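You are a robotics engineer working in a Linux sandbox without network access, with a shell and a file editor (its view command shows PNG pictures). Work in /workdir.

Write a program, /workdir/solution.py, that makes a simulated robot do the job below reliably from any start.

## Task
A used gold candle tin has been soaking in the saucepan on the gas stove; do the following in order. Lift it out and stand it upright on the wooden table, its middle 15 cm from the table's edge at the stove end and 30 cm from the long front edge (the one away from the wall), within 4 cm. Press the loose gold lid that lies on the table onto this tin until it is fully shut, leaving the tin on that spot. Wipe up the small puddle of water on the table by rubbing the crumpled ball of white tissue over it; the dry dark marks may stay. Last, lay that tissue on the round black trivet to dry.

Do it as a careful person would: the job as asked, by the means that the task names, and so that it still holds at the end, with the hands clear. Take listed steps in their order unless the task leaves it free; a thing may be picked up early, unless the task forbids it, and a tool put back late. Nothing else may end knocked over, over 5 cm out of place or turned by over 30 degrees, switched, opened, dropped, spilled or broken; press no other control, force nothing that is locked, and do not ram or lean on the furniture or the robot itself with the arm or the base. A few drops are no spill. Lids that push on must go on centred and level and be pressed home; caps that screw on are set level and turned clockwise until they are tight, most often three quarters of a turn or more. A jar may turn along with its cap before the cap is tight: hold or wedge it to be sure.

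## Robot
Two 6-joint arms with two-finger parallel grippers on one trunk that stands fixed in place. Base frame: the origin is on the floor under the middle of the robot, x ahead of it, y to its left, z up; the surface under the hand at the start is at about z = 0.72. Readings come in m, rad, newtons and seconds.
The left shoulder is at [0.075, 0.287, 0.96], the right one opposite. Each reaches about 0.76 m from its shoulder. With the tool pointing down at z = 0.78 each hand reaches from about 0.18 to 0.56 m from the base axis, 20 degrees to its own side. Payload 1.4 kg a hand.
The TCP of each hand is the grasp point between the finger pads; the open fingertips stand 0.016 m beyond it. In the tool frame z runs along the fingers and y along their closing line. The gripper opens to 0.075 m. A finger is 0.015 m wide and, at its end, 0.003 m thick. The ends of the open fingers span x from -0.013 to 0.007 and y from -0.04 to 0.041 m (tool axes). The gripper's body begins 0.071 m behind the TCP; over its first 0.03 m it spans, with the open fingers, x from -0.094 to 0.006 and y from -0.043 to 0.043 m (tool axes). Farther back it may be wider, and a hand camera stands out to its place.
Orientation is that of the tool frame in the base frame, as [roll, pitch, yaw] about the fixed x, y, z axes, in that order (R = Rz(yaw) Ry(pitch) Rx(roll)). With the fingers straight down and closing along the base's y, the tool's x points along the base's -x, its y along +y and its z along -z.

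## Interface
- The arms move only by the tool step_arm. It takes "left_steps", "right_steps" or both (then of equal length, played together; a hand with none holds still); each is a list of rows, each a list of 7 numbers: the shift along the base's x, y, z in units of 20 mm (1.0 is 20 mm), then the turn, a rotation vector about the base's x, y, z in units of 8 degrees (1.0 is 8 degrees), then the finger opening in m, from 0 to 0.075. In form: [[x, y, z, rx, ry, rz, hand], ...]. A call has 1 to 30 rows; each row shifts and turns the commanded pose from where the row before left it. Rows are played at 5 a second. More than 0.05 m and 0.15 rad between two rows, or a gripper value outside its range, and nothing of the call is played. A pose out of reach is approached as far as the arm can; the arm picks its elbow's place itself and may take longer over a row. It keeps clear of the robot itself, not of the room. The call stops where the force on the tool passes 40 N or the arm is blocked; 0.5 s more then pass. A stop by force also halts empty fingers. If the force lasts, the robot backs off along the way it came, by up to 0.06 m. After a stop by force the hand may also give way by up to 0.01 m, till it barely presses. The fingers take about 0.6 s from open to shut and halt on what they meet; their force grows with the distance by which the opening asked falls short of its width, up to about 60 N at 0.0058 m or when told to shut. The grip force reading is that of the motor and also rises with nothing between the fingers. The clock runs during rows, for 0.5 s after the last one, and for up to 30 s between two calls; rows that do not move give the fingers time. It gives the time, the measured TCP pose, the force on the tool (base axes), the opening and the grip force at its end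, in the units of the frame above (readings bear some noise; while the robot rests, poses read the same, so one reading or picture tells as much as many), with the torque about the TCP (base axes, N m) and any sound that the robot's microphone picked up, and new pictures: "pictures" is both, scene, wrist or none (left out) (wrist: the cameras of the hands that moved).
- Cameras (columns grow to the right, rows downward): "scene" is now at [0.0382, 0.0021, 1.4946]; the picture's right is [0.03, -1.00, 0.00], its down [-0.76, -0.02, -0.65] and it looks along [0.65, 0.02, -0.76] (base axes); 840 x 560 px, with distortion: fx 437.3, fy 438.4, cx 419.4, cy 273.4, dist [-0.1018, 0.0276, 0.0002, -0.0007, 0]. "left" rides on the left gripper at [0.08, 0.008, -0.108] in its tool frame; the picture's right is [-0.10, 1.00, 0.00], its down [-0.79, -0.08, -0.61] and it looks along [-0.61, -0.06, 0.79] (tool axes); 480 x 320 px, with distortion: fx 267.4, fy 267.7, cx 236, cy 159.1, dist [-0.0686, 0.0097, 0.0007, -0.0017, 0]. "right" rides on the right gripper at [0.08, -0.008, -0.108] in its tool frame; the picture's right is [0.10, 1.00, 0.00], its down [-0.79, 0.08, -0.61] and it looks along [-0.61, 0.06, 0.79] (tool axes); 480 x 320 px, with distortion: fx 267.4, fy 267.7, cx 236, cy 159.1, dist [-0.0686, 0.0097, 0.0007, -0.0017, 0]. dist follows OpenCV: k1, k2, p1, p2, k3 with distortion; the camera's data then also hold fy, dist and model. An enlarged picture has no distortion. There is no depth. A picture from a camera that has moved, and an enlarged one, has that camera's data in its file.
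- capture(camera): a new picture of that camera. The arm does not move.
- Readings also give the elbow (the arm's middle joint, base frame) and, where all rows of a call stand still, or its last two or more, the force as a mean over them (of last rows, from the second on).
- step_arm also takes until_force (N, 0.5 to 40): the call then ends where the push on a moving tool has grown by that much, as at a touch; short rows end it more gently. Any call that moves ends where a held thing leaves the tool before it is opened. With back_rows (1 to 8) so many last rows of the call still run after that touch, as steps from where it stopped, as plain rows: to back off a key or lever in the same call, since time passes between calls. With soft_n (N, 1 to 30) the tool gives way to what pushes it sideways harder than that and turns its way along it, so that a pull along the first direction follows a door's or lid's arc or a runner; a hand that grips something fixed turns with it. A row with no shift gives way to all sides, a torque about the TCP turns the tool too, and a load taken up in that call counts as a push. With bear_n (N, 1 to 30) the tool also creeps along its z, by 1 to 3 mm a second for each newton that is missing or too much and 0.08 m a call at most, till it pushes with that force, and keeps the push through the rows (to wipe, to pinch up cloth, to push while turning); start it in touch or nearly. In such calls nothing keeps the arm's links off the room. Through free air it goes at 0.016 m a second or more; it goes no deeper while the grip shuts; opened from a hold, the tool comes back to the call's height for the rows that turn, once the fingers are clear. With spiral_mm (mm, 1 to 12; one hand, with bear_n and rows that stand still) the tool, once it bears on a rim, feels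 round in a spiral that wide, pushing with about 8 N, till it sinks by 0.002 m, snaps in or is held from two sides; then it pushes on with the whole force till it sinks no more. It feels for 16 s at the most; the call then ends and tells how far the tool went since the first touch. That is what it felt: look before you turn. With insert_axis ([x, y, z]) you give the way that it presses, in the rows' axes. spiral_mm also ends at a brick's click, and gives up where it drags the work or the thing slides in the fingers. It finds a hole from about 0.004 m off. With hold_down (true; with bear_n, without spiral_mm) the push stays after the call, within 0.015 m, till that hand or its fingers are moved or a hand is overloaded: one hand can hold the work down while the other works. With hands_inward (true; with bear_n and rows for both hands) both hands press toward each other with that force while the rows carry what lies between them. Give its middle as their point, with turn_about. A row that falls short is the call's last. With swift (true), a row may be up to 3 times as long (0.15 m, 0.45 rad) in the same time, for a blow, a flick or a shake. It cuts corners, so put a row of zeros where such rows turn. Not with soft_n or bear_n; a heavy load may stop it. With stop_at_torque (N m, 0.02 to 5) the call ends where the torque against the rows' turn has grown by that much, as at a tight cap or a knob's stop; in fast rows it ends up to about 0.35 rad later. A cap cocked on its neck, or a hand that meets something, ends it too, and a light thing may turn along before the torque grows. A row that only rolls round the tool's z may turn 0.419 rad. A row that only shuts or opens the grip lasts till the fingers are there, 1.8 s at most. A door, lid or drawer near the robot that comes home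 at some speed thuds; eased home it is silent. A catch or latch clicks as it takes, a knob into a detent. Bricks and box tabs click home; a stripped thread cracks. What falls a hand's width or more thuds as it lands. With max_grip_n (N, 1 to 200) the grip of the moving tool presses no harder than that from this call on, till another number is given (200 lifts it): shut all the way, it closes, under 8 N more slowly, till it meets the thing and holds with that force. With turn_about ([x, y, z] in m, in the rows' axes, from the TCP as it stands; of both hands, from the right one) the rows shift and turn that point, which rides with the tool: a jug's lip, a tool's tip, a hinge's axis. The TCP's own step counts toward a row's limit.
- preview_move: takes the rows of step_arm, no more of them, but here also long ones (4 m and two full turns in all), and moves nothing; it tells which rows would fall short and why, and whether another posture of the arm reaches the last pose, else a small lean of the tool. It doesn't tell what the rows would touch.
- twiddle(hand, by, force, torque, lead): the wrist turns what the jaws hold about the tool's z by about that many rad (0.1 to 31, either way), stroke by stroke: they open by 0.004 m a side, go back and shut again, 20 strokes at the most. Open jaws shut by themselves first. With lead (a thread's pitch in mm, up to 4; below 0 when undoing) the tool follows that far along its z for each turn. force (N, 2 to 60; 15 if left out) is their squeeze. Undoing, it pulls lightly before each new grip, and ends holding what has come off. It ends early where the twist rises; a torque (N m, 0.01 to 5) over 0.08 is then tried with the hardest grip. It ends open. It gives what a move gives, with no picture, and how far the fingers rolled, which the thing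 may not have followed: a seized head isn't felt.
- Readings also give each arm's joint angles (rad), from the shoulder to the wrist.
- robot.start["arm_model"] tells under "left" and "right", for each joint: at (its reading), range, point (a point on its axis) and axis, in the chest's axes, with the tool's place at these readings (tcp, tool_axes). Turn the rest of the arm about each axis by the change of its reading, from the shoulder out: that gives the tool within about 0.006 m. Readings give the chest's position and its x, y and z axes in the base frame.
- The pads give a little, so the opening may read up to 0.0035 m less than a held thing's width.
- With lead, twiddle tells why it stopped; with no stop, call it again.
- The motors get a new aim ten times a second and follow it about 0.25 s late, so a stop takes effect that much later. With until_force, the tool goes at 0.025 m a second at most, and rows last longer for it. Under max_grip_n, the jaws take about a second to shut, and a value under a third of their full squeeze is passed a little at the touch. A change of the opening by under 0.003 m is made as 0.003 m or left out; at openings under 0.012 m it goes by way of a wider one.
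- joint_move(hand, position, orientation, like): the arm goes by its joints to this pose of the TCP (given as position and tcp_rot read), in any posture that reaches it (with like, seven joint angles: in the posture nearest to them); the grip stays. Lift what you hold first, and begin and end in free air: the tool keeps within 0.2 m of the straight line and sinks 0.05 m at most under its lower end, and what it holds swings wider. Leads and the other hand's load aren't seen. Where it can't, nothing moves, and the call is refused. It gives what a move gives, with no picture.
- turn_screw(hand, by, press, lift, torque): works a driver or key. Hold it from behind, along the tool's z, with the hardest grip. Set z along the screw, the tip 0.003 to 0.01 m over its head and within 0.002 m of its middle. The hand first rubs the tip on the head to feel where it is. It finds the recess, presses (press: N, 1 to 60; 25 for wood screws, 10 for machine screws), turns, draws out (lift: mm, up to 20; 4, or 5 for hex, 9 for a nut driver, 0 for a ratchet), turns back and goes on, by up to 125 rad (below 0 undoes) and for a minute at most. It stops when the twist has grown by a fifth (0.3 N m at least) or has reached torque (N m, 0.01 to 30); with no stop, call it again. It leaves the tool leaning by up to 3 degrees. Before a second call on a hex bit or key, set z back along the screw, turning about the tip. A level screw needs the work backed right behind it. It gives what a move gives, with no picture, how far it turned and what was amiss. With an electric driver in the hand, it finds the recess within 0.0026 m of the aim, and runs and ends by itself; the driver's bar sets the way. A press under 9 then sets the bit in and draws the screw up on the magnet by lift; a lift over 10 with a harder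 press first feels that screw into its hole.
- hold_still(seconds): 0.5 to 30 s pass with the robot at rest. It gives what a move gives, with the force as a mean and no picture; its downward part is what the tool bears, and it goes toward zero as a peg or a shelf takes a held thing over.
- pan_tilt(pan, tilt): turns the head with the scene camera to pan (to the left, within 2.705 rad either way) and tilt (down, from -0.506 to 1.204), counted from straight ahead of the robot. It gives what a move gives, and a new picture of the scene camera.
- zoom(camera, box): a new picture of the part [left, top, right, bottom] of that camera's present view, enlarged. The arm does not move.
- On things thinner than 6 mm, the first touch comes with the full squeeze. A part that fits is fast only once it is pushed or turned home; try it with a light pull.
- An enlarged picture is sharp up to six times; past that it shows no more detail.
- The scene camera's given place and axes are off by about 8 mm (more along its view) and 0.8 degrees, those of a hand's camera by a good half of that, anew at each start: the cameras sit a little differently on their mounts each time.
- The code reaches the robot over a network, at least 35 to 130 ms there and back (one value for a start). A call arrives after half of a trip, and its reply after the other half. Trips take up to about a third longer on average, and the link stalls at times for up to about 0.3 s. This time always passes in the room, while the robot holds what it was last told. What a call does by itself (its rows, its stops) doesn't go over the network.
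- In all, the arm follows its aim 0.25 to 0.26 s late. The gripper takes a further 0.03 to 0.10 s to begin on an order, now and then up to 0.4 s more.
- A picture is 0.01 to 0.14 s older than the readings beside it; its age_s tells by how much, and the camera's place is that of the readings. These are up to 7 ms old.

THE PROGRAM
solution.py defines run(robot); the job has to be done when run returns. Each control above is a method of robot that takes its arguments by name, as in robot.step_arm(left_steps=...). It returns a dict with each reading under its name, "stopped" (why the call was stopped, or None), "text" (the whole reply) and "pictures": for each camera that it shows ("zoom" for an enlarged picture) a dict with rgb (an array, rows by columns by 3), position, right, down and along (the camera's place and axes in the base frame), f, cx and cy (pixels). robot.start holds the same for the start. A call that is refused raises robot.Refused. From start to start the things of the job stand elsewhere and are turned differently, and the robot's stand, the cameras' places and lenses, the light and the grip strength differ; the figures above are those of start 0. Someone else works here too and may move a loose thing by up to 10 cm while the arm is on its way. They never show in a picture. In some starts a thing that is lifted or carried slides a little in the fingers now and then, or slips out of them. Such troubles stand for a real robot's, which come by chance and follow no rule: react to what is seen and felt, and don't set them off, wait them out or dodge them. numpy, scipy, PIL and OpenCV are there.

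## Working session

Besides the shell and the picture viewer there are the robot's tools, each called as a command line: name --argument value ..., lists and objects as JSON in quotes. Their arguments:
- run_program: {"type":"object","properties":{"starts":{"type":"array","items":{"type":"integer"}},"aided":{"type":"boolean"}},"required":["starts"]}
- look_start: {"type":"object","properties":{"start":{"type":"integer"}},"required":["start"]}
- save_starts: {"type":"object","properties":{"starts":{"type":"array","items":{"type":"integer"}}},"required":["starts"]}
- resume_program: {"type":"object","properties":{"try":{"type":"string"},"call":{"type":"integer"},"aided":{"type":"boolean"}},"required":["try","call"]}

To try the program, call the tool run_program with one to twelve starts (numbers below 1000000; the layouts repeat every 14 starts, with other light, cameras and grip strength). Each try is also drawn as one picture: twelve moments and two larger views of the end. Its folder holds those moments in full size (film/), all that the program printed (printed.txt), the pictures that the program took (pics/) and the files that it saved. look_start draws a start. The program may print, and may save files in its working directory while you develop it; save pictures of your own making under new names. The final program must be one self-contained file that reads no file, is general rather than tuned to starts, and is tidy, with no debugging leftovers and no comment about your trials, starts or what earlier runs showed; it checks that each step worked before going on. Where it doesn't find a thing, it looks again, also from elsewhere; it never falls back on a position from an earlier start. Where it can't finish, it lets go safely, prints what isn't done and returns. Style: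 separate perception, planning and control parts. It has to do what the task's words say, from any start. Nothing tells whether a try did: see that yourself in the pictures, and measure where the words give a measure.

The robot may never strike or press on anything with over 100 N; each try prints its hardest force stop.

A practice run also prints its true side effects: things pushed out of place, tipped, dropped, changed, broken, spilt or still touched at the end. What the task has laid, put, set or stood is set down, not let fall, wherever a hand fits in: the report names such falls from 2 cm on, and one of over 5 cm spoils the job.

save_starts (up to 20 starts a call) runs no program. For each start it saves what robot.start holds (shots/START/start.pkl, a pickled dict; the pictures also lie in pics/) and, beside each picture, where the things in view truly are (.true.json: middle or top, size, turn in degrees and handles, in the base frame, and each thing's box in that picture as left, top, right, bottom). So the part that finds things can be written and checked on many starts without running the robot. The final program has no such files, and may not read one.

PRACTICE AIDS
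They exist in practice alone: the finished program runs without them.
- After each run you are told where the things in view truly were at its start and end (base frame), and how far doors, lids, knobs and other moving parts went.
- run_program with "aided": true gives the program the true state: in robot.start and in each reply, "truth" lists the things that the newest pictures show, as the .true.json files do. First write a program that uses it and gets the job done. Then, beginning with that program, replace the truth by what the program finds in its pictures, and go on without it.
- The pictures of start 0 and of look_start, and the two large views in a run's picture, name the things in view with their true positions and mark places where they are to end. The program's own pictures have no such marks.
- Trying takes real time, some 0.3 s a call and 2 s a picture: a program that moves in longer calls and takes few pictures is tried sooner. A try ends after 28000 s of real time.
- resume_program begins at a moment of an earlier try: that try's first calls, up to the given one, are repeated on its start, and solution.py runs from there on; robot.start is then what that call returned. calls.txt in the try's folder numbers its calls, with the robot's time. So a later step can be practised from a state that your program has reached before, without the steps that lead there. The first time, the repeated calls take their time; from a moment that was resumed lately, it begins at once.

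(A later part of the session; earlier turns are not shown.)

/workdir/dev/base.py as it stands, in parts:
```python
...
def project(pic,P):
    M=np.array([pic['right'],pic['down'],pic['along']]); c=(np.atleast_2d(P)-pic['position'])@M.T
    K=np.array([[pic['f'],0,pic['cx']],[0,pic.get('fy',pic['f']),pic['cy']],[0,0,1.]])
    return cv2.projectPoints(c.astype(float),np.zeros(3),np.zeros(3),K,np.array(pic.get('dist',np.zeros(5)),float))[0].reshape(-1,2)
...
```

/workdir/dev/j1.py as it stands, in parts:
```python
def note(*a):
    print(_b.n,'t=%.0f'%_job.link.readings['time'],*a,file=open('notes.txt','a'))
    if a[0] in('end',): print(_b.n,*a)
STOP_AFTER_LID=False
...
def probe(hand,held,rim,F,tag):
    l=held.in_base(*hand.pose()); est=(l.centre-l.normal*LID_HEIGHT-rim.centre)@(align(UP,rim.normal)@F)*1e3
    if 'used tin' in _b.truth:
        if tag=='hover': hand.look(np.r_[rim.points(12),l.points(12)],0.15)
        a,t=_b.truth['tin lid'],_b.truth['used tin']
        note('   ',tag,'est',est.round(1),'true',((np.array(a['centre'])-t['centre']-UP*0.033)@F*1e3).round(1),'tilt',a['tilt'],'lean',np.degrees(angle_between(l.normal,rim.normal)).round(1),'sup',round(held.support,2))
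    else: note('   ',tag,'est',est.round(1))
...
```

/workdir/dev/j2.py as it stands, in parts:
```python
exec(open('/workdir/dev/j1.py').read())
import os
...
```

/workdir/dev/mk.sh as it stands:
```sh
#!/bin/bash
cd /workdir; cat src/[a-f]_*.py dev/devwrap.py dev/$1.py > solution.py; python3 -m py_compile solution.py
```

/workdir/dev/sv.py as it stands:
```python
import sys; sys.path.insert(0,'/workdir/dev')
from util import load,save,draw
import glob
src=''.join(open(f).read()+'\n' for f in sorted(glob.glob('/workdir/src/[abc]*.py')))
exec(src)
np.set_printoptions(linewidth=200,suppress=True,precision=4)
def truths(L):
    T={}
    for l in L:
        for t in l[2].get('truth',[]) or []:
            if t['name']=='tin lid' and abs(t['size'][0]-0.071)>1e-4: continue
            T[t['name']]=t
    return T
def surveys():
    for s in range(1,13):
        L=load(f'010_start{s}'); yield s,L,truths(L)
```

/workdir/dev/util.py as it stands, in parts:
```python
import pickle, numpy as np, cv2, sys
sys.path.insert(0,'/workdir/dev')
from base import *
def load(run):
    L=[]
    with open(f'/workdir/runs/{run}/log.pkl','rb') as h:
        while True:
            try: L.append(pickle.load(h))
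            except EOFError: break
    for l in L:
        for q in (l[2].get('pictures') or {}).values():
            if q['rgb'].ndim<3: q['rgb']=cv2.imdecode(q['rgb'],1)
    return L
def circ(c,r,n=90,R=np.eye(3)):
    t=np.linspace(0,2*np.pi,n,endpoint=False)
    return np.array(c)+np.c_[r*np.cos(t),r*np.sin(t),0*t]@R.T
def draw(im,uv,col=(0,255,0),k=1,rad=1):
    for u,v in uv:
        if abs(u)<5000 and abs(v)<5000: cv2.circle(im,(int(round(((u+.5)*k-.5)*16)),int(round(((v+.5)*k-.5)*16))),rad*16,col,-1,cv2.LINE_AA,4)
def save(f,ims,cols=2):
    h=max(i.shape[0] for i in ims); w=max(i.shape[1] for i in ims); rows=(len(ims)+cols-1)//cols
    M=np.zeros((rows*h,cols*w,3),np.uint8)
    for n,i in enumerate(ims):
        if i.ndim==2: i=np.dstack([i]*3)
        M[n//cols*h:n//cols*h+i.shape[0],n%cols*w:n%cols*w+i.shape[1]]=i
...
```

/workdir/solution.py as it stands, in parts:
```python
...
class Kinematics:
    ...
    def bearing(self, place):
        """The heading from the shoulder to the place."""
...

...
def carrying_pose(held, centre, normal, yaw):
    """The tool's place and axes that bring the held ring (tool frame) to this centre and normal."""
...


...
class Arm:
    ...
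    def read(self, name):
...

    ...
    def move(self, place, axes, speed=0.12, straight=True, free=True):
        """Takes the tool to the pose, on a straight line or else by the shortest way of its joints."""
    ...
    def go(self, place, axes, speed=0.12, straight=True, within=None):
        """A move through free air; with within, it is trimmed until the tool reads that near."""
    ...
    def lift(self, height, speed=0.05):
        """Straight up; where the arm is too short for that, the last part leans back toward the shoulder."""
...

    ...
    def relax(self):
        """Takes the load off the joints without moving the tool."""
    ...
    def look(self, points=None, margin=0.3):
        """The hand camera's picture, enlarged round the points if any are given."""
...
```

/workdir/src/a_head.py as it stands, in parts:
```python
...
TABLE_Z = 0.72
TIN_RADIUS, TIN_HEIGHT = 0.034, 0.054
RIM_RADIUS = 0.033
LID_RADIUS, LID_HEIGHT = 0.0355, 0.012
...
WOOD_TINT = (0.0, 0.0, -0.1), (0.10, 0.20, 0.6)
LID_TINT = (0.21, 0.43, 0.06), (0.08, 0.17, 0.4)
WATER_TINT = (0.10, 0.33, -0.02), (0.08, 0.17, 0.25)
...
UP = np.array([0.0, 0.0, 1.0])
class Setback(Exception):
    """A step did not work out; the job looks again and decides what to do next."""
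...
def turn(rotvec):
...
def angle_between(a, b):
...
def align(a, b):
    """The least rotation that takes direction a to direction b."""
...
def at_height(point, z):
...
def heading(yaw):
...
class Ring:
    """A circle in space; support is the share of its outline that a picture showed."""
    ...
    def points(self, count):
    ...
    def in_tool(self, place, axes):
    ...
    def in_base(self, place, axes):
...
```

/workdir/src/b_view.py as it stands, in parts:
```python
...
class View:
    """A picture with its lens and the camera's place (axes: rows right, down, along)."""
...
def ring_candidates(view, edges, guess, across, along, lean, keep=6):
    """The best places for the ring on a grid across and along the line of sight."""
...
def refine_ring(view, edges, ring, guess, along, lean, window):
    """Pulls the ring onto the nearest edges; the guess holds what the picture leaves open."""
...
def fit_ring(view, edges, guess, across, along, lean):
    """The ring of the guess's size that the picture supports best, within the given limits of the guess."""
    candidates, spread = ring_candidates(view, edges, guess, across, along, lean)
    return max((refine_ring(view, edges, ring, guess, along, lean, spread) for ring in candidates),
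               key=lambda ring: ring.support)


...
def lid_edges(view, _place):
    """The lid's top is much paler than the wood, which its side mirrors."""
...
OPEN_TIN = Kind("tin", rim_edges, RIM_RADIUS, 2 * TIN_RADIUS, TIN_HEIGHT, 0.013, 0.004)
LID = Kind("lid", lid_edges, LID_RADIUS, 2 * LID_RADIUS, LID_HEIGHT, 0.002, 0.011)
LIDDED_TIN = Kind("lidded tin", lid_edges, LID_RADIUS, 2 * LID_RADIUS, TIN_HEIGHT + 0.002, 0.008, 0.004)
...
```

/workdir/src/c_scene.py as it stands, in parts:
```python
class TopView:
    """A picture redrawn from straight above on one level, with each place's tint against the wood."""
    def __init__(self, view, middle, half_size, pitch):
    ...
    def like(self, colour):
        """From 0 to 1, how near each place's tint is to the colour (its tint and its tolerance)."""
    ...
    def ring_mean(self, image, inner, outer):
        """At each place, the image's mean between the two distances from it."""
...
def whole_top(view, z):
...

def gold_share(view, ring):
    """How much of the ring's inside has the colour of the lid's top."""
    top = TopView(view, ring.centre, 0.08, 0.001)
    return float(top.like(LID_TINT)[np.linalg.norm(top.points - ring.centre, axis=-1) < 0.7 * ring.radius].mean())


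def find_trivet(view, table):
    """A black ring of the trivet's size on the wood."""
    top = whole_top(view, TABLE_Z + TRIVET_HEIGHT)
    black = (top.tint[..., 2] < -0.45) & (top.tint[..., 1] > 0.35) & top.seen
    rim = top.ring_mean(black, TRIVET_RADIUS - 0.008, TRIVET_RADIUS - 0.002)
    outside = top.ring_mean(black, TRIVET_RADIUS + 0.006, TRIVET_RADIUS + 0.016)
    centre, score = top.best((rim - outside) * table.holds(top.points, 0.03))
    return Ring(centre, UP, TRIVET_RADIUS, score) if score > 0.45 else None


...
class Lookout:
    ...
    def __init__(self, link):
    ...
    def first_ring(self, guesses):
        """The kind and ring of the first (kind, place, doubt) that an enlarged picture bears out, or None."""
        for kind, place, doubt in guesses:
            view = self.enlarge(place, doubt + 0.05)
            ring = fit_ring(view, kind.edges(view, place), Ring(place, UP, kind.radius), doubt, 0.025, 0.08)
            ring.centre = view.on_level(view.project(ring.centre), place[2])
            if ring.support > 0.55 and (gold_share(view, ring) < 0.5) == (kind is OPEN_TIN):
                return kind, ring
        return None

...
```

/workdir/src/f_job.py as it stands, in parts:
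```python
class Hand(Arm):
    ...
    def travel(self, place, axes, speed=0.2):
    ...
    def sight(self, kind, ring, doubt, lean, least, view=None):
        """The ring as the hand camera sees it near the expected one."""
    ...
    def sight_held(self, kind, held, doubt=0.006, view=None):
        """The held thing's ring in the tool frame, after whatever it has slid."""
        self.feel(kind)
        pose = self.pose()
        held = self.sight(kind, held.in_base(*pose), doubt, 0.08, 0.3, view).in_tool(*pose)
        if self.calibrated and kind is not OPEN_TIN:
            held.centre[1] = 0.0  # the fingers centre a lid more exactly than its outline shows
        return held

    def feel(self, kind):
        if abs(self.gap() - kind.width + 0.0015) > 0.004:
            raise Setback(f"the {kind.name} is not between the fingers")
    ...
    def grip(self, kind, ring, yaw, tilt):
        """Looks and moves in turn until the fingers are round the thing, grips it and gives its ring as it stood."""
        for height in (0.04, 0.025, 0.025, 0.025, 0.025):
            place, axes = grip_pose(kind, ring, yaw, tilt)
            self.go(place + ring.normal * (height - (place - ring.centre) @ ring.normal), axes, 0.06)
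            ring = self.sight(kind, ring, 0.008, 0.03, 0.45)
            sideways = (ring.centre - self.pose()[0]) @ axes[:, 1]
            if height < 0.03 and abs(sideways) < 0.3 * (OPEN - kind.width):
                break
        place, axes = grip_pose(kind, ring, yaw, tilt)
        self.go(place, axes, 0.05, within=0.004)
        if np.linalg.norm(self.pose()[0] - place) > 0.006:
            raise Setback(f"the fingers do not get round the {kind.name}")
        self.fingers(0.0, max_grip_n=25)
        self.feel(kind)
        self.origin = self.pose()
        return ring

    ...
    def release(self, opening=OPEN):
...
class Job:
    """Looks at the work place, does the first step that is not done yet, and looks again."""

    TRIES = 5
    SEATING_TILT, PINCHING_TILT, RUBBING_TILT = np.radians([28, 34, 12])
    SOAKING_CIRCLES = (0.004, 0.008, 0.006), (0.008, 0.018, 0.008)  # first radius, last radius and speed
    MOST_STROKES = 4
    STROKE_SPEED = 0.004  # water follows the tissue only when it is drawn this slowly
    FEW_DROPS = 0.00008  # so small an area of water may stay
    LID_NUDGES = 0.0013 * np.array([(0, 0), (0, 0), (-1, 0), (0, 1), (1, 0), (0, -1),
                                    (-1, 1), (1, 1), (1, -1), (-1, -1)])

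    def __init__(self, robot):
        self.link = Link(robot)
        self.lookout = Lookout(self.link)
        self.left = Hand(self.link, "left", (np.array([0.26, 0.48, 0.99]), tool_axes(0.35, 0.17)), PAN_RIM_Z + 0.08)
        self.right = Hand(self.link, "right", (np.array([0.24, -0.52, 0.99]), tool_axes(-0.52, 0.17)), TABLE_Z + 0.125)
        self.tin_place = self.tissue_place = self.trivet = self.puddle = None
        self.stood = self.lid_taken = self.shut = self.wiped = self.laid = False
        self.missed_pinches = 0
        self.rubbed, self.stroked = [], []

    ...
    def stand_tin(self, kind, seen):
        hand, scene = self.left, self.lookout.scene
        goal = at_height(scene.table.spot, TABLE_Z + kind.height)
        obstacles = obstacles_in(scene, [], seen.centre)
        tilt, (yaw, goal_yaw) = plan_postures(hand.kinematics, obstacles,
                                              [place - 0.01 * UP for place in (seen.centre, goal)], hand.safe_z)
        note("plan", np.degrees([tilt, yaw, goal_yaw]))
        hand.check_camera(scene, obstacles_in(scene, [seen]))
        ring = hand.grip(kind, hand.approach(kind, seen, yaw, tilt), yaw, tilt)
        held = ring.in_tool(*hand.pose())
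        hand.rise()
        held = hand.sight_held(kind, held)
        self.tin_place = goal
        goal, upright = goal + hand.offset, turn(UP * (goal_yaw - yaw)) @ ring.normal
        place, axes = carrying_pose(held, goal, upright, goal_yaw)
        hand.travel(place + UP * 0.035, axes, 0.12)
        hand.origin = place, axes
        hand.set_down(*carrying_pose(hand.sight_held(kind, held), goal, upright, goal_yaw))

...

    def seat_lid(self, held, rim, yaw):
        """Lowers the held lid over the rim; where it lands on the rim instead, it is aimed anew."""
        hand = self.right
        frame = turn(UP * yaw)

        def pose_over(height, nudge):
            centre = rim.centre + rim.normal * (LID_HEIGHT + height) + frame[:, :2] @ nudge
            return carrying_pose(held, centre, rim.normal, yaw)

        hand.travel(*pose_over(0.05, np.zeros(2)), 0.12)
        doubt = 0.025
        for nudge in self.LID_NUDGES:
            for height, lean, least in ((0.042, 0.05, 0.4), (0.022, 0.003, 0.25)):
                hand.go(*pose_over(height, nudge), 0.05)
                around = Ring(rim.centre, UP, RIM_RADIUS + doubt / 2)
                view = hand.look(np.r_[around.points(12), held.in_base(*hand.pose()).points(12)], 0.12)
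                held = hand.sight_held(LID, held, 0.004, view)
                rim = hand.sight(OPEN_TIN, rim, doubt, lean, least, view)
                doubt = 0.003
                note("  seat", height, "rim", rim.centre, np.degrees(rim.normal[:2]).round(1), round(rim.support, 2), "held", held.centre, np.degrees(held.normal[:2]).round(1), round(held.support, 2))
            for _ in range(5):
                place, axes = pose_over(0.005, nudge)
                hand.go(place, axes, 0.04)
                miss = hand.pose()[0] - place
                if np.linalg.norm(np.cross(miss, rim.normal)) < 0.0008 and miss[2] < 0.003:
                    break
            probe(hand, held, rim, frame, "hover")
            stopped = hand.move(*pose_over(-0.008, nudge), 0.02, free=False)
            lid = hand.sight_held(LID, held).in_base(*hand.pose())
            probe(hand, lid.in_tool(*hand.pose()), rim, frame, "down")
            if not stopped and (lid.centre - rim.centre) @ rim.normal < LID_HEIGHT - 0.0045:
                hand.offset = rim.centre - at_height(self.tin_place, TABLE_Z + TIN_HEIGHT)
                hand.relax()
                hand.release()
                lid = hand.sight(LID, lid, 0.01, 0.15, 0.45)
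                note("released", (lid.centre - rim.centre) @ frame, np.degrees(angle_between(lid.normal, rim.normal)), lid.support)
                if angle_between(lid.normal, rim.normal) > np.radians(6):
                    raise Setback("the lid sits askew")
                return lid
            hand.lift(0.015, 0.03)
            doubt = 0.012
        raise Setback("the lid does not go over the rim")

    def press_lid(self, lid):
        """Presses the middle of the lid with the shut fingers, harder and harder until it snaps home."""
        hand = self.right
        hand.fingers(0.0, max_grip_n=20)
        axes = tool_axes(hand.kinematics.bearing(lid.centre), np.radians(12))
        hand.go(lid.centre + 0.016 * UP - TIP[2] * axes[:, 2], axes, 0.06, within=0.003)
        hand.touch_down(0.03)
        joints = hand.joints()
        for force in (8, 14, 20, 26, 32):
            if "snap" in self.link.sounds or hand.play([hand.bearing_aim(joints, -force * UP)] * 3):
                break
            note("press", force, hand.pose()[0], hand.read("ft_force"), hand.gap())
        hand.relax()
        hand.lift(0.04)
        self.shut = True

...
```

View /workdir/dev/a.png

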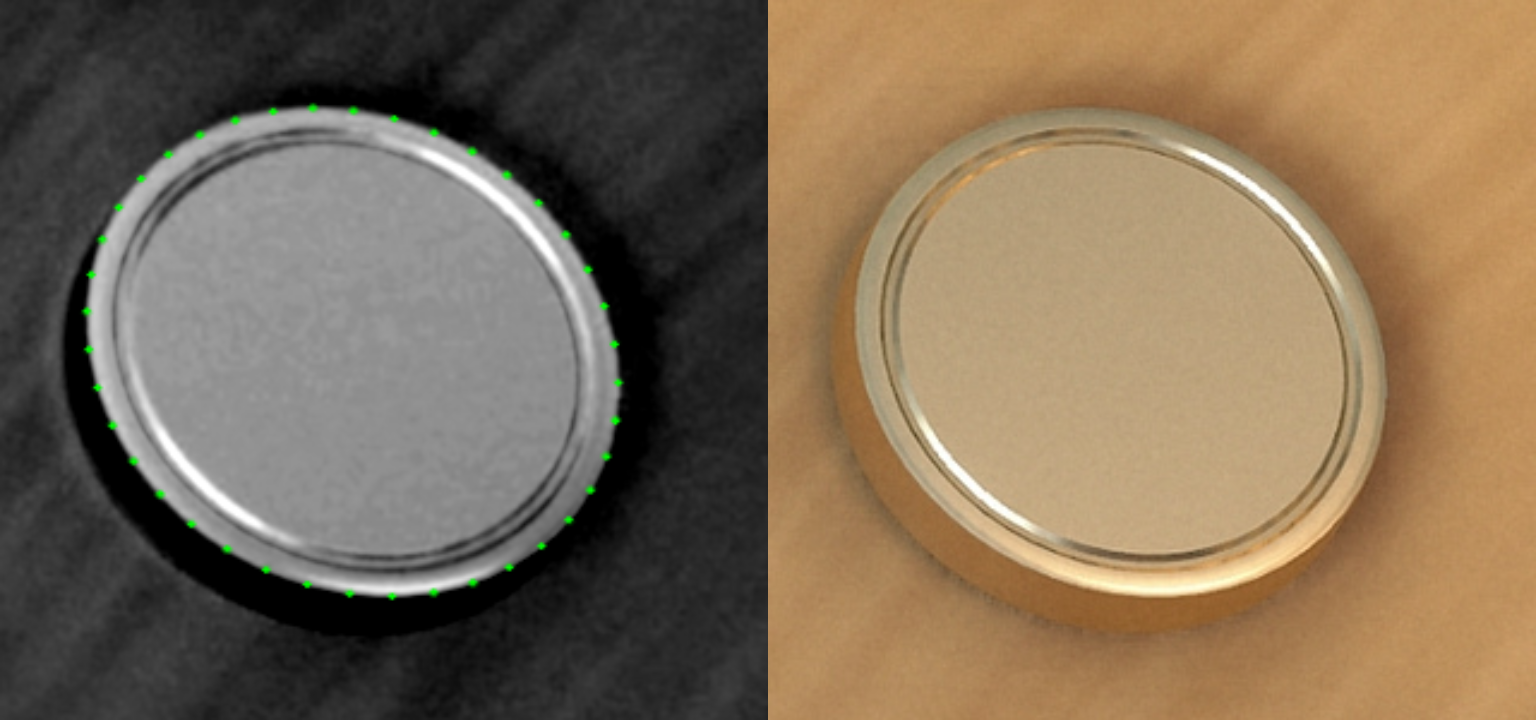

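```bash
cd /workdir/dev; cat > t13.py <<'E'
from sv import *
import os,re
rows=[]
for run in sorted(os.listdir('../runs')):
    if run[:3] not in ('023','024','028','039') or not os.path.exists(f'../runs/{run}/log.pkl') or not os.path.exists(f'../runs/{run}/notes.txt'): continue
    L=load(run); items=[]
    for l in open(f'../runs/{run}/notes.txt'):
        if ' plan ' in l and l.count('[')==2: items.append((int(l.split()[0]),LID,np.array(l.split('[')[2].split(']')[0].split(),float)))
        elif re.search(r't=\d+ tin (tin|lidded)',l): items.append((int(l.split()[0]),LIDDED_TIN if 'lidded' in l else OPEN_TIN,np.array(l.split('[')[1].split(']')[0].split(),float)))
    if run=='039_start45': items.append((256,LID,np.array([0.368,-0.168,0.732])))
    seen=set()
    for n,kind,place in items:
        key=(kind.name,)+tuple((place*30).round())
        if key in seen: continue
        seen.add(key)
        view=View(L[n][2]['pictures']['zoom'])
        top=TopView(view,place,0.08,0.001); t=top.tint[np.linalg.norm(top.points-place,axis=-1)<0.7*kind.radius]
        m=n
        while 'scene' not in (L[m][2].get('pictures') or {}): m-=1
        w=whole_top(View(L[m][2]['pictures']['scene']),place[2]); tw=w.tint[np.linalg.norm(w.points-place,axis=-1)<0.7*kind.radius]
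        sc=w.ring_mean(w.like(LID_TINT),0,LID_RADIUS-0.005)*w.ring_mean(w.like(WOOD_TINT),LID_RADIUS+.003,LID_RADIUS+.014)
        rows.append((kind.name,run[-2:],place[:2].round(2),t.mean(0).round(2),t.std(0).round(3),tw.mean(0).round(2),sc[np.linalg.norm(w.points-place,axis=-1)<0.01].max().round(2)))
for k in ('lid','lidded tin','tin'):
    R=[r for r in rows if r[0]==k]
    print(k,len(R))
    for i,nm in ((3,'zoom mean'),(4,'std'),(5,'whole mean'),(6,'score')): a=np.array([r[i] for r in R]); print('  ',nm,a.min(0),a.max(0))
for r in rows:
    if r[0]=='lid' and r[2][0]<0.55: print(*r)
E
python3 t13.py
```

```text
lid 23
   zoom mean [0.13 0.29 0.09] [0.21 0.41 0.13]
   std [0.001 0.004 0.007] [0.007 0.009 0.021]
   whole mean [0.15 0.32 0.02] [0.22 0.42 0.22]
   score 0.52 0.95
lidded tin 21
   zoom mean [0.17 0.35 0.09] [0.19 0.38 0.13]
   std [0.002 0.003 0.007] [0.005 0.007 0.011]
   whole mean [0.19 0.38 0.08] [0.21 0.41 0.14]
   score 0.73 0.81
tin 48
   zoom mean [ 0.11  0.28 -0.2 ] [0.19 0.49 0.16]
   std [0.082 0.217 0.138] [0.134 0.375 0.253]
   whole mean [ 0.16  0.39 -0.27] [ 0.22  0.54 -0.14]
   score 0.0 0.26
lid 42 [ 0.4  -0.33] [0.16 0.32 0.11] [0.007 0.009 0.015] [0.16 0.32 0.17] 0.55
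lid 45 [ 0.37 -0.17] [0.13 0.29 0.13] [0.006 0.009 0.021] [0.15 0.34 0.22] 0.52
```

```bash
cd /workdir/dev; cat > t14.py <<'E'
from sv import *
L=load('039_start45')
st=L[0][2]; 
def pose(n):
    while 'right_position' not in L[n][2]: n-=1
    r=L[n][2]; return np.array(r['right_position']),Rotation.from_euler('xyz',r['right_tcp_rot']).as_matrix()
p,A=pose(0); c=View(st['pictures']['right']); cp,ca=(c.position-p)@A+np.array([2.8,-3.6,2.6])*1e-3,c.axes@A
ims=[]
for n,cen,deg in ((95,(-.0018,0,.0109),-27),(104,(-.0011,0,.0100),-28.5),(124,(-.001,0,.0097),-29.8),(133,(-.0012,0,.0096),-30.8)):
    p,A=pose(n); v=View(L[n][2]['pictures']['zoom'],p+A@cp,ca@A.T)
    s=np.radians(deg); g=Ring(np.array(cen),np.array([s,0,-np.sqrt(1-s*s)]),LID_RADIUS).in_base(p,A)
    e=lid_edges(v,None); cands,spread=ring_candidates(v,e,g,0.004,0.004,0.08)
    im=v.rgb.astype(np.uint8).copy()
    for k,r in enumerate(cands+[g,g]):
        f=refine_ring(v,e,r,g,0.004,0.08,spread if k<=len(cands) else 4); t=f.in_tool(p,A); print(n,k,spread,(t.centre*1e3).round(1),np.degrees(t.normal[:2]).round(1),round(f.support,2))
    draw(im,v.project(f.points(60))); draw(im,v.project(fit_ring(v,e,g,.004,.004,.08).points(60)),(255,0,0))
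    ims.append(cv2.resize(im,None,fx=1.6,fy=1.6))
save('a.png',ims)
E
python3 t14.py
```

```text
95 0 11 [-0.6  0.9  9.6] [-27.3   0.3] 0.48
95 1 11 [ 0.1 -4.2  4.6] [-31.2  -0.7] 0.32
95 2 11 [5.7 0.1 8.7] [-20.3  -1.3] 0.36
95 3 11 [-4.3  4.3 12.2] [-29.1   2.5] 0.35
95 4 11 [ 2.9 -1.4  5.1] [-28.   -0.9] 0.34
95 5 11 [-7.1  2.1 15.6] [-28.9   0.7] 0.4
95 6 11 [-0.6  0.9  9.6] [-27.3   0.3] 0.48
95 7 11 [-0.6  0.8  9.6] [-27.3   0.2] 0.48
104 0 11 [-3.7 -1.  11.8] [-29.6  -1.5] 0.41
104 1 11 [-0.4  0.8  9.1] [-28.5   0.4] 0.46
104 2 11 [5.2 0.4 9.6] [-21.1  -1.4] 0.35
104 3 11 [-3.3  5.6  6.5] [-28.5  -4.5] 0.25
104 4 11 [ 3.9 -1.7  3.1] [-29.6  -0.3] 0.27
104 5 11 [-0.4  0.8  9.1] [-28.5   0.4] 0.45
104 6 11 [-0.6  0.8  9.3] [-28.5   0.3] 0.46
124 0 11 [-1.4  2.8  7.5] [-32.6   0.8] 0.42
124 1 11 [-0.7  0.2  7.1] [-32.1  -1.1] 0.33
124 2 11 [-2.  -4.5  7.7] [-33.3  -2.8] 0.34
124 3 11 [-0.4  0.9  8.8] [-30.2   0.3] 0.47
124 4 11 [ 6.2 -2.7  2.9] [-28.3  -2.3] 0.34
124 5 11 [-0.4  0.9  8.8] [-30.2   0.3] 0.47
124 6 11 [-0.5  0.8  8.9] [-30.2   0.3] 0.47
133 0 11 [-0.5  2.7  6. ] [-34.    0.1] 0.4
133 1 11 [0.8 1.2 6.8] [-31.9   0.2] 0.43
133 2 11 [-4.  -0.6 12. ] [-32.4  -1.3] 0.37
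133 3 11 [ 7.3 -1.4  5.8] [-25.4   1.1] 0.42
133 4 11 [-2.9  2.1  8.1] [-34.5  -0.8] 0.34
133 5 11 [ 0.5 -6.5 -1.4] [-30.1   5.2] 0.15
133 6 11 [0.8 1.2 6.8] [-31.9   0.3] 0.42
133 7 11 [-0.2  0.9  8.3] [-31.6   0.3] 0.43
```

View /workdir/dev/a.png

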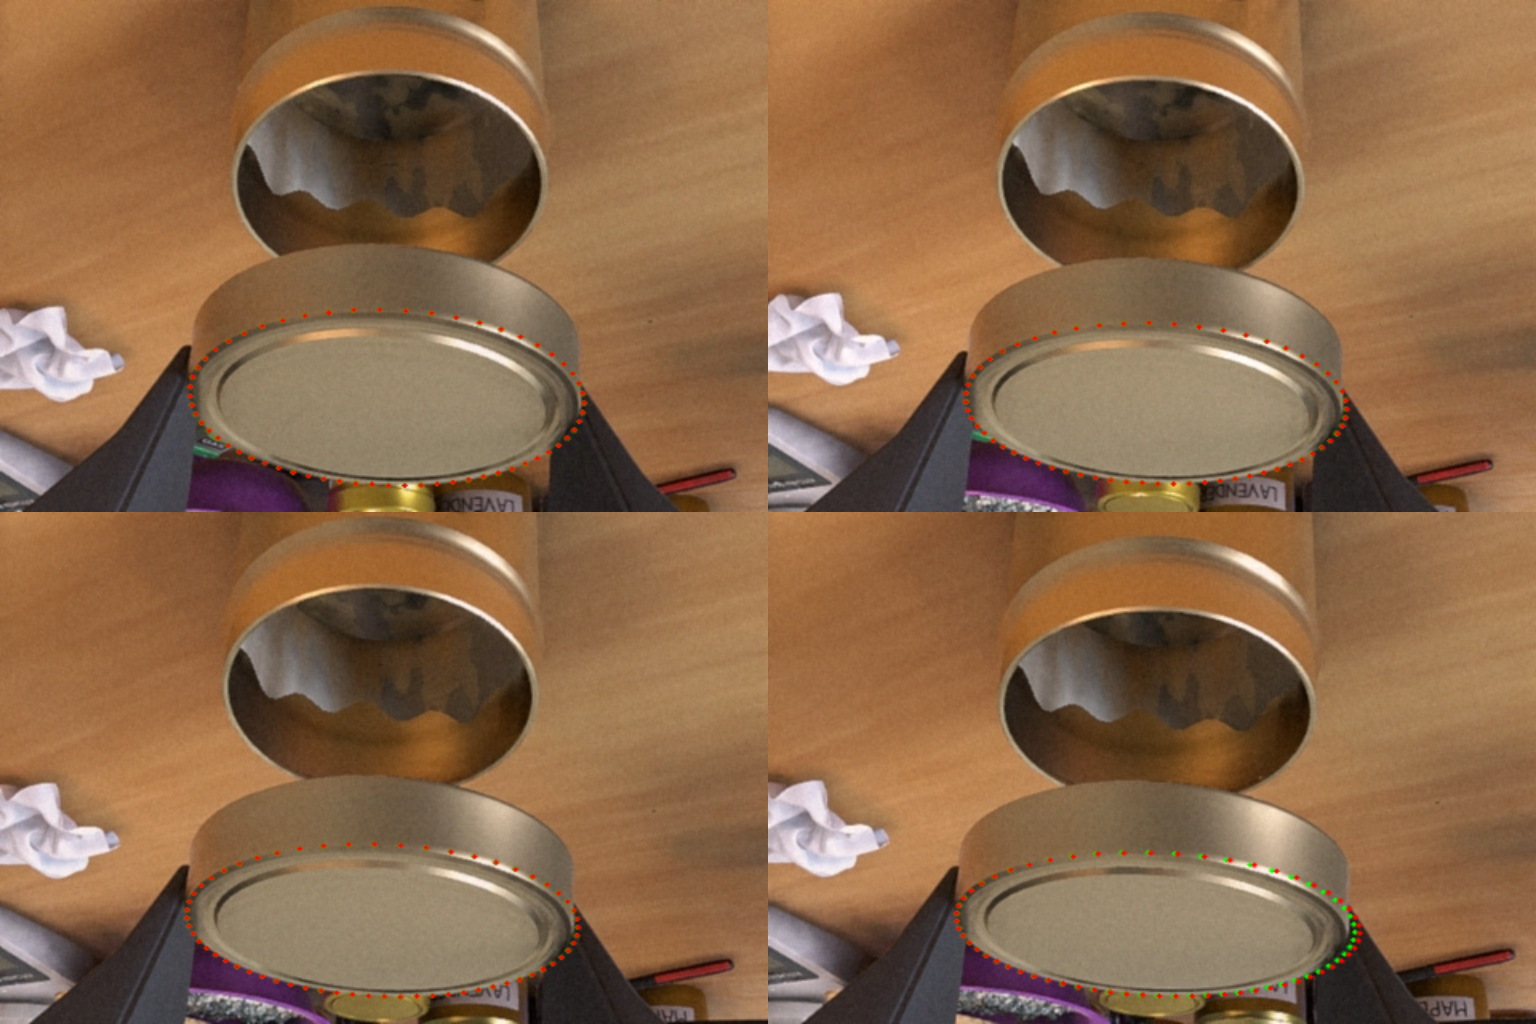

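```bash
cd /workdir; python3 - <<'E'
p='src/b_view.py'; s=open(p).read()
s=s.replace('''    return max((refine_ring(view, edges, ring, guess, along, lean, spread) for ring in candidates),
               key=lambda ring: ring.support)
''','''    rings = [refine_ring(view, edges, ring, guess, along, lean, spread) for ring in candidates]
    rings.append(refine_ring(view, edges, guess, guess, along, lean, 4))
    return max(rings, key=lambda ring: ring.support - 0.03 * np.linalg.norm(ring.centre - guess.centre) / across)
''')
open(p,'w').write(s)
p='src/a_head.py'; s=open(p).read()
s=s.replace("LID_TINT = (0.21, 0.43, 0.06), (0.08, 0.17, 0.4)","LID_TINT = (0.19, 0.39, 0.10), (0.085, 0.18, 0.4)")
open(p,'w').write(s)
p='src/c_scene.py'; s=open(p).read()
a=s.index('def gold_share'); b=s.index('def find_trivet')
s=s[:a]+'''def looks_hollow(view, ring):
    """Whether the ring's inside shows a wall and a floor rather than the even colour of the lid's top."""
    top = TopView(view, ring.centre, 0.08, 0.001)
    return top.tint[np.linalg.norm(top.points - ring.centre, axis=-1) < 0.7 * ring.radius, 1].std() > 0.07


'''+s[b:]
s=s.replace("(gold_share(view, ring) < 0.5) == (kind is OPEN_TIN)","looks_hollow(view, ring) == (kind is OPEN_TIN)")
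open(p,'w').write(s)

p='src/f_job.py'; s=open(p).read()
a=s.index('    def seat_lid('); b=s.index('    def press_lid(')
s=s[:a]+'''    def seat_lid(self, held, rim, yaw):
        """Hooks the tipped lid's near edge over the rim, pushes on so that the tin centres itself, and levels it."""
        hand = self.right

        def pose_over(height, ahead=0.0, tip=0.0):
            frame = align(UP, rim.normal) @ turn(UP * yaw)
            normal = frame @ [-np.sin(tip), 0.0, np.cos(tip)]
            return carrying_pose(held, rim.centre + frame @ [ahead, 0.0, height] + LID_HEIGHT * normal, normal, yaw)

        hand.travel(*pose_over(0.05), 0.12)
        for _ in range(3):
            for height, doubt, lean, least in ((0.042, 0.025, 0.05, 0.4), (0.022, 0.003, 0.003, 0.25)):
                hand.go(*pose_over(height), 0.05)
                around = Ring(rim.centre, UP, RIM_RADIUS + doubt / 2)
                view = hand.look(np.r_[around.points(12), held.in_base(*hand.pose()).points(12)], 0.12)
                held = hand.sight_held(LID, held, 0.004, view)
                rim = hand.sight(OPEN_TIN, rim, doubt, lean, least, view)
                note("  seat", height, "rim", rim.centre, np.degrees(rim.normal[:2]).round(1), round(rim.support, 2), "held", held.centre, np.degrees(held.normal[:2]).round(1), round(held.support, 2))
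            hand.go(*pose_over(0.012, -0.008, self.HOOKING_TIP), 0.04)
            hand.go(*pose_over(0.0025, -0.008, self.HOOKING_TIP), 0.02, within=0.0015)
            probe(hand, held, rim, turn(UP * yaw), "hover")
            hand.go(*pose_over(0.002, self.SEATING_PUSH - 0.002, self.HOOKING_TIP), 0.012)
            probe(hand, held, rim, turn(UP * yaw), "hover")
            stopped = hand.move(*pose_over(-0.008, self.SEATING_PUSH), 0.025, free=False)
            lid = hand.sight_held(LID, held).in_base(*hand.pose())
            probe(hand, lid.in_tool(*hand.pose()), rim, turn(UP * yaw), "down")
            if not stopped and (lid.centre - rim.centre) @ rim.normal < LID_HEIGHT - 0.0045:
                hand.offset = rim.centre - at_height(self.tin_place, TABLE_Z + TIN_HEIGHT)
                hand.relax()
                hand.release()
                lid = hand.sight(LID, lid, 0.01, 0.15, 0.45)
                note("released", (lid.centre - rim.centre) @ turn(UP * yaw), np.degrees(angle_between(lid.normal, rim.normal)), lid.support)
                if angle_between(lid.normal, rim.normal) > np.radians(6):
                    raise Setback("the lid sits askew")
                return lid
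            hand.lift(0.015, 0.03)
        raise Setback("the lid does not go over the rim")

'''+s[b:]
a=s.index('    LID_NUDGES'); b=s.index('    def __init__(self, robot):')
s=s[:a]+'''    HOOKING_TIP = np.radians(12)
    SEATING_PUSH = 0.006  # how far the lid pushes the tin along as it goes on

'''+s[b:]
s=s.replace('''        goal = at_height(scene.table.spot, TABLE_Z + kind.height)
''','''        goal = at_height(scene.table.spot, TABLE_Z + kind.height)
        if kind is OPEN_TIN:
            goal = goal - 1.5 * self.SEATING_PUSH * heading(self.right.kinematics.bearing(goal))
''')
s=s.replace('''        """The held thing's ring in the tool frame, after whatever it has slid."""
        self.feel(kind)
        pose = self.pose()
        held = self.sight(kind, held.in_base(*pose), doubt, 0.08, 0.3, view).in_tool(*pose)
        if self.calibrated and kind is not OPEN_TIN:
''','''        """The held thing's ring in the tool frame, after whatever it has slid."""
        self.feel(kind)
        pose = self.pose()
        try:
            held = self.sight(kind, held.in_base(*pose), doubt, 0.08, 0.3, view).in_tool(*pose)
        except Setback:
            if kind is LID:
                raise
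        if self.calibrated and kind is LID:
''')
s=s.replace("        self.go(place, axes, 0.05, within=0.004)\n        if np.linalg","        self.go(place, axes, 0.02, within=0.004)\n        if np.linalg")
open(p,'w').write(s)
p='dev/j1.py'; s=open(p).read()
s=s.replace("'tilt',a['tilt'],","'tilt',a['tilt'],t['tilt'],'tin',t['centre'][:2],")
open(p,'w').write(s)
E
cat > dev/lid.sh <<'E'
#!/bin/bash
cd /workdir; dev/mk.sh j1; sed -i 's/^STOP_AFTER_LID=False/STOP_AFTER_LID=True/; s/^            print(f"Not done: {name}")/            name.startswith(("the tin", "the lid")) and print(f"Not done: {name}")/' solution.py
E
chmod +x dev/lid.sh; dev/lid.sh
```

```text
(no output)
```

run_program --starts '[44,45,48,50]' --aided true

```text
start 44: the program ran to its end; ended at 126 s after 86 calls; force stops 0; side effects: none; picture: runs/040_start44/film.png
truly, at the start (base frame, m): used tin middle [0.389, 0.233, 0.775], turned -45.0 degrees; table middle top [0.601, -0.177, 0.72], turned -45.0 degrees; crumpled tissue middle [0.658, -0.157, 0.729], its own corners [[0.613, -0.15, 0.726], [0.663, -0.19, 0.72], [0.699, -0.158, 0.72], [0.656, -0.124, 0.721]], 61% lying open; saucepan middle [0.431, 0.176, 0.785], turned -57.0 degrees; tin lid middle [0.58, -0.042, 0.726], turned -45.0 degrees; trivet middle [0.583, -0.315, 0.729], turned 44.0 degrees; gas knob middle [0.272, 0.213, 0.644], turned to -0.0 degrees (shut 0.0, open -120.0); bottle cap middle [0.712, 0.326, 0.907], turned -45.0 degrees; brown bottle middle [0.712, 0.326, 0.816], turned -45.0 degrees
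truly, at the end (base frame, m): used tin middle [0.438, -0.096, 0.747], turned -84.0 degrees; table middle top [0.601, -0.177, 0.72], turned -45.0 degrees; crumpled tissue middle [0.658, -0.157, 0.729], its own corners [[0.613, -0.15, 0.726], [0.663, -0.19, 0.72], [0.699, -0.158, 0.72], [0.656, -0.124, 0.721]], 61% lying open; trivet top [0.583, -0.315, 0.738], turned 44.0 degrees; saucepan middle [0.431, 0.176, 0.785], turned -57.0 degrees; gas knob middle [0.272, 0.213, 0.644], turned to -0.0 degrees (shut 0.0, open -120.0)
truly, parts that move: gas knob turns from 0 (shut) to -120 (open) degrees: -0 at the start, -0 to -0 on the way, -0 at the end; lighter button slides from 0 (shut) to 4 (open) mm: -0 at the start, -0 to -0 on the way, -0 at the end
79 heard: snap
86 end 0 snap

start 45: the program ran to its end; ended at 175 s after 119 calls; force stops 0; side effects: none; picture: runs/040_start45/film.png
truly, at the start (base frame, m): used tin middle [0.424, 0.198, 0.775], turned -45.0 degrees; table middle top [0.636, -0.212, 0.72], turned -45.0 degrees; crumpled tissue middle [0.694, -0.192, 0.729], its own corners [[0.648, -0.185, 0.726], [0.698, -0.226, 0.72], [0.734, -0.194, 0.72], [0.691, -0.159, 0.721]], 61% lying open; trivet top [0.607, -0.387, 0.738], turned 22.0 degrees; saucepan middle [0.467, 0.141, 0.785], turned -57.0 degrees; gas knob middle [0.308, 0.178, 0.644], turned to -0.0 degrees (shut 0.0, open -120.0); trivet middle [0.607, -0.387, 0.729], turned 22.0 degrees; tin lid middle [0.615, -0.078, 0.726], turned -45.0 degrees
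truly, at the end (base frame, m): used tin middle [0.488, -0.13, 0.747], turned -76.0 degrees; table middle top [0.636, -0.212, 0.72], turned -45.0 degrees; crumpled tissue middle [0.694, -0.192, 0.729], its own corners [[0.648, -0.185, 0.726], [0.698, -0.226, 0.72], [0.734, -0.194, 0.72], [0.691, -0.159, 0.721]], 61% lying open; trivet top [0.607, -0.387, 0.738], turned 22.0 degrees; saucepan middle [0.467, 0.141, 0.785], turned -57.0 degrees
truly, parts that move: gas knob turns from 0 (shut) to -120 (open) degrees: -0 at the start, -0 to -0 on the way, -0 at the end; lighter button slides from 0 (shut) to 4 (open) mm: -0 at the start, -0 to -0 on the way, -0 at the end
113 heard: snap
119 end 0 snap

start 48: the program ran to its end; ended at 200 s after 138 calls; force stops 0; side effects: none; picture: runs/040_start48/film.png
truly, at the start (base frame, m): used tin middle [0.389, 0.233, 0.775], turned -45.0 degrees; table middle top [0.601, -0.177, 0.72], turned -45.0 degrees; crumpled tissue middle [0.658, -0.157, 0.729], its own corners [[0.613, -0.15, 0.726], [0.663, -0.19, 0.72], [0.699, -0.158, 0.72], [0.656, -0.124, 0.721]], 61% lying open; trivet top [0.527, -0.438, 0.738], turned -136.0 degrees; trivet middle [0.527, -0.438, 0.729], turned -136.0 degrees; saucepan middle [0.431, 0.176, 0.785], turned -57.0 degrees; tin lid middle [0.58, -0.042, 0.726], turned -45.0 degrees; lighter middle [0.69, -0.062, 0.726], turned -15.0 degrees; gas knob middle [0.272, 0.213, 0.644], turned to -0.0 degrees (shut 0.0, open -120.0)
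truly, at the end (base frame, m): used tin middle [0.458, -0.105, 0.747], turned -83.0 degrees; table middle top [0.601, -0.177, 0.72], turned -45.0 degrees; crumpled tissue middle [0.658, -0.157, 0.729], its own corners [[0.613, -0.15, 0.726], [0.663, -0.19, 0.72], [0.699, -0.158, 0.72], [0.656, -0.124, 0.721]], 61% lying open; trivet top [0.527, -0.438, 0.738], turned -136.0 degrees; saucepan middle [0.431, 0.176, 0.785], turned -57.0 degrees; trivet middle [0.527, -0.438, 0.729], turned -136.0 degrees; gas knob middle [0.272, 0.213, 0.644], turned to -0.0 degrees (shut 0.0, open -120.0)
truly, parts that move: gas knob turns from 0 (shut) to -120 (open) degrees: -0 at the start, -0 to -0 on the way, -0 at the end; scale power button slides from 0 (shut) to 1 (open) mm: -0 at the start, -0 to -0 on the way, -0 at the end; scale tare button slides from 0 (shut) to 1 (open) mm: -0 at the start, -0 to -0 on the way, -0 at the end; scale light button slides from 0 (shut) to 1 (open) mm: -0 at the start, -0 to -0 on the way, -0 at the end; lighter button slides from 0 (shut) to 4 (open) mm: -0 at the start, -0 to -0 on the way, -0 at the end
131 heard: snap
138 end 0 snap

start 50: the program ran to its end; ended at 144 s after 96 calls; force stops 0; side effects: none; picture: runs/040_start50/film.png
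truly, at the start (base frame, m): used tin middle [0.389, 0.233, 0.775], turned -45.0 degrees; table middle top [0.601, -0.177, 0.72], turned -45.0 degrees; crumpled tissue middle [0.658, -0.157, 0.729], its own corners [[0.613, -0.15, 0.726], [0.663, -0.19, 0.72], [0.699, -0.158, 0.72], [0.656, -0.124, 0.721]], 61% lying open; saucepan middle [0.431, 0.176, 0.785], turned -57.0 degrees; gas knob middle [0.272, 0.213, 0.644], turned to -0.0 degrees (shut 0.0, open -120.0); pen cap middle [0.623, 0.198, 0.724], turned -108.0 degrees; tin lid middle [0.58, -0.042, 0.726], turned -45.0 degrees; tin lid middle [0.677, 0.226, 0.769], turned -47.0 degrees; bottle cap middle [0.692, 0.158, 0.772], turned -37.0 degrees; fineliner pen middle [0.66, 0.187, 0.724], turned -108.0 degrees; candle tin middle [0.677, 0.226, 0.747], turned -47.0 degrees; oil bottle middle [0.692, 0.158, 0.749], turned -37.0 degrees; tin lid middle [0.704, 0.103, 0.769], turned -51.0 degrees; bottle cap middle [0.716, 0.165, 0.772], turned 75.0 degrees; trivet middle [0.564, -0.346, 0.729], turned -20.0 degrees; candle tin middle [0.704, 0.103, 0.747], turned -51.0 degrees
truly, at the end (base frame, m): used tin middle [0.441, -0.106, 0.747], turned -50.0 degrees; table middle top [0.601, -0.177, 0.72], turned -45.0 degrees; crumpled tissue middle [0.658, -0.157, 0.729], its own corners [[0.613, -0.15, 0.726], [0.663, -0.19, 0.72], [0.699, -0.158, 0.72], [0.656, -0.124, 0.721]], 61% lying open; trivet top [0.564, -0.346, 0.738], turned -20.0 degrees; saucepan middle [0.431, 0.176, 0.785], turned -57.0 degrees; gas knob middle [0.272, 0.213, 0.644], turned to -0.0 degrees (shut 0.0, open -120.0); trivet middle [0.564, -0.346, 0.729], turned -20.0 degrees
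truly, parts that move: gas knob turns from 0 (shut) to -120 (open) degrees: -0 at the start, -0 to -0 on the way, -0 at the end
Setback: the tin is not where the left hand expects it
89 heard: snap
96 end 0 snap
```

```bash
cd /workdir; for s in 44 45 48 50; do echo == $s; grep -E "hover|down|Setback|released" runs/040_start$s/notes.txt | cut -c1-135 | sed 's/  */ /g'; done
```

```text
== 44
61 t=88 hover est [-7.4 -0.9 3.1] true [-9.8 0.9 0. ] tilt 13 0 tin [0.433, -0.098] lean 12.4 sup 0.59
63 t=90 hover est [2.9 0.6 0.9] true [-0.9 0.5 -1. ] tilt 12 0 tin [0.435, -0.097] lean 11.6 sup 0.59
65 t=93 down est [ 6.3 -1.2 -8.4] true [ 0. 0. -8.] tilt 1 0 tin [0.438, -0.096] lean 0.4 sup 0.64
69 t=97 released [0.0086 0.001 0.0025] 0.5154348375775123 0.9487254169386428
== 45
93 t=135 hover est [-7.8 -0.8 1.5] true [-8.5 0.3 -2. ] tilt 13 0 tin [0.482, -0.132] lean 12.0 sup 0.52
95 t=137 hover est [3. 0.5 1.2] true [-1.3 -0.5 -2. ] tilt 13 0 tin [0.485, -0.131] lean 12.0 sup 0.52
97 t=140 down est [ 6.9 -1.2 -8.2] true [-0.4 -0.9 -7. ] tilt 1 0 tin [0.488, -0.13] lean 0.9 sup 0.6
101 t=144 released [ 0.0104 -0.0026 0.0022] 0.7900301301348398 0.9286737372924925
== 48
114 t=163 hover est [-8.3 -0.9 1.7] true [-13. -1.4 5. ] tilt 13 0 tin [0.454, -0.106] lean 12.1 sup 0.52
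116 t=166 hover est [ 3.7 -0.1 2.1] true [-1.8 -1.3 4. ] tilt 13 0 tin [0.455, -0.106] lean 12.2 sup 0.52
118 t=168 down est [ 7.7 0.6 -7.7] true [ 0. 0. -7.] tilt 1 0 tin [0.458, -0.105] lean 0.4 sup 0.62
122 t=173 released [0.0047 0.0007 0.0017] 0.8694603392460718 0.9247626117937349
== 50
13 t=23 Setback the tin is not where the left hand expects it
71 t=106 hover est [-8.2 1.4 2. ] true [-12.5 -0.3 2. ] tilt 12 0 tin [0.436, -0.108] lean 11.9 sup 0.53
73 t=108 hover est [ 3.1 -1. 0.8] true [-1.8 0.9 1. ] tilt 12 0 tin [0.437, -0.108] lean 11.9 sup 0.53
75 t=111 down est [ 6.6 -1.1 -8.5] true [ 0. 0. -8.] tilt 1 0 tin [0.44, -0.107] lean 0.3 sup 0.63
79 t=115 released [0.0065 0.0015 0.0026] 0.651815172802098 0.9338478660406471
```

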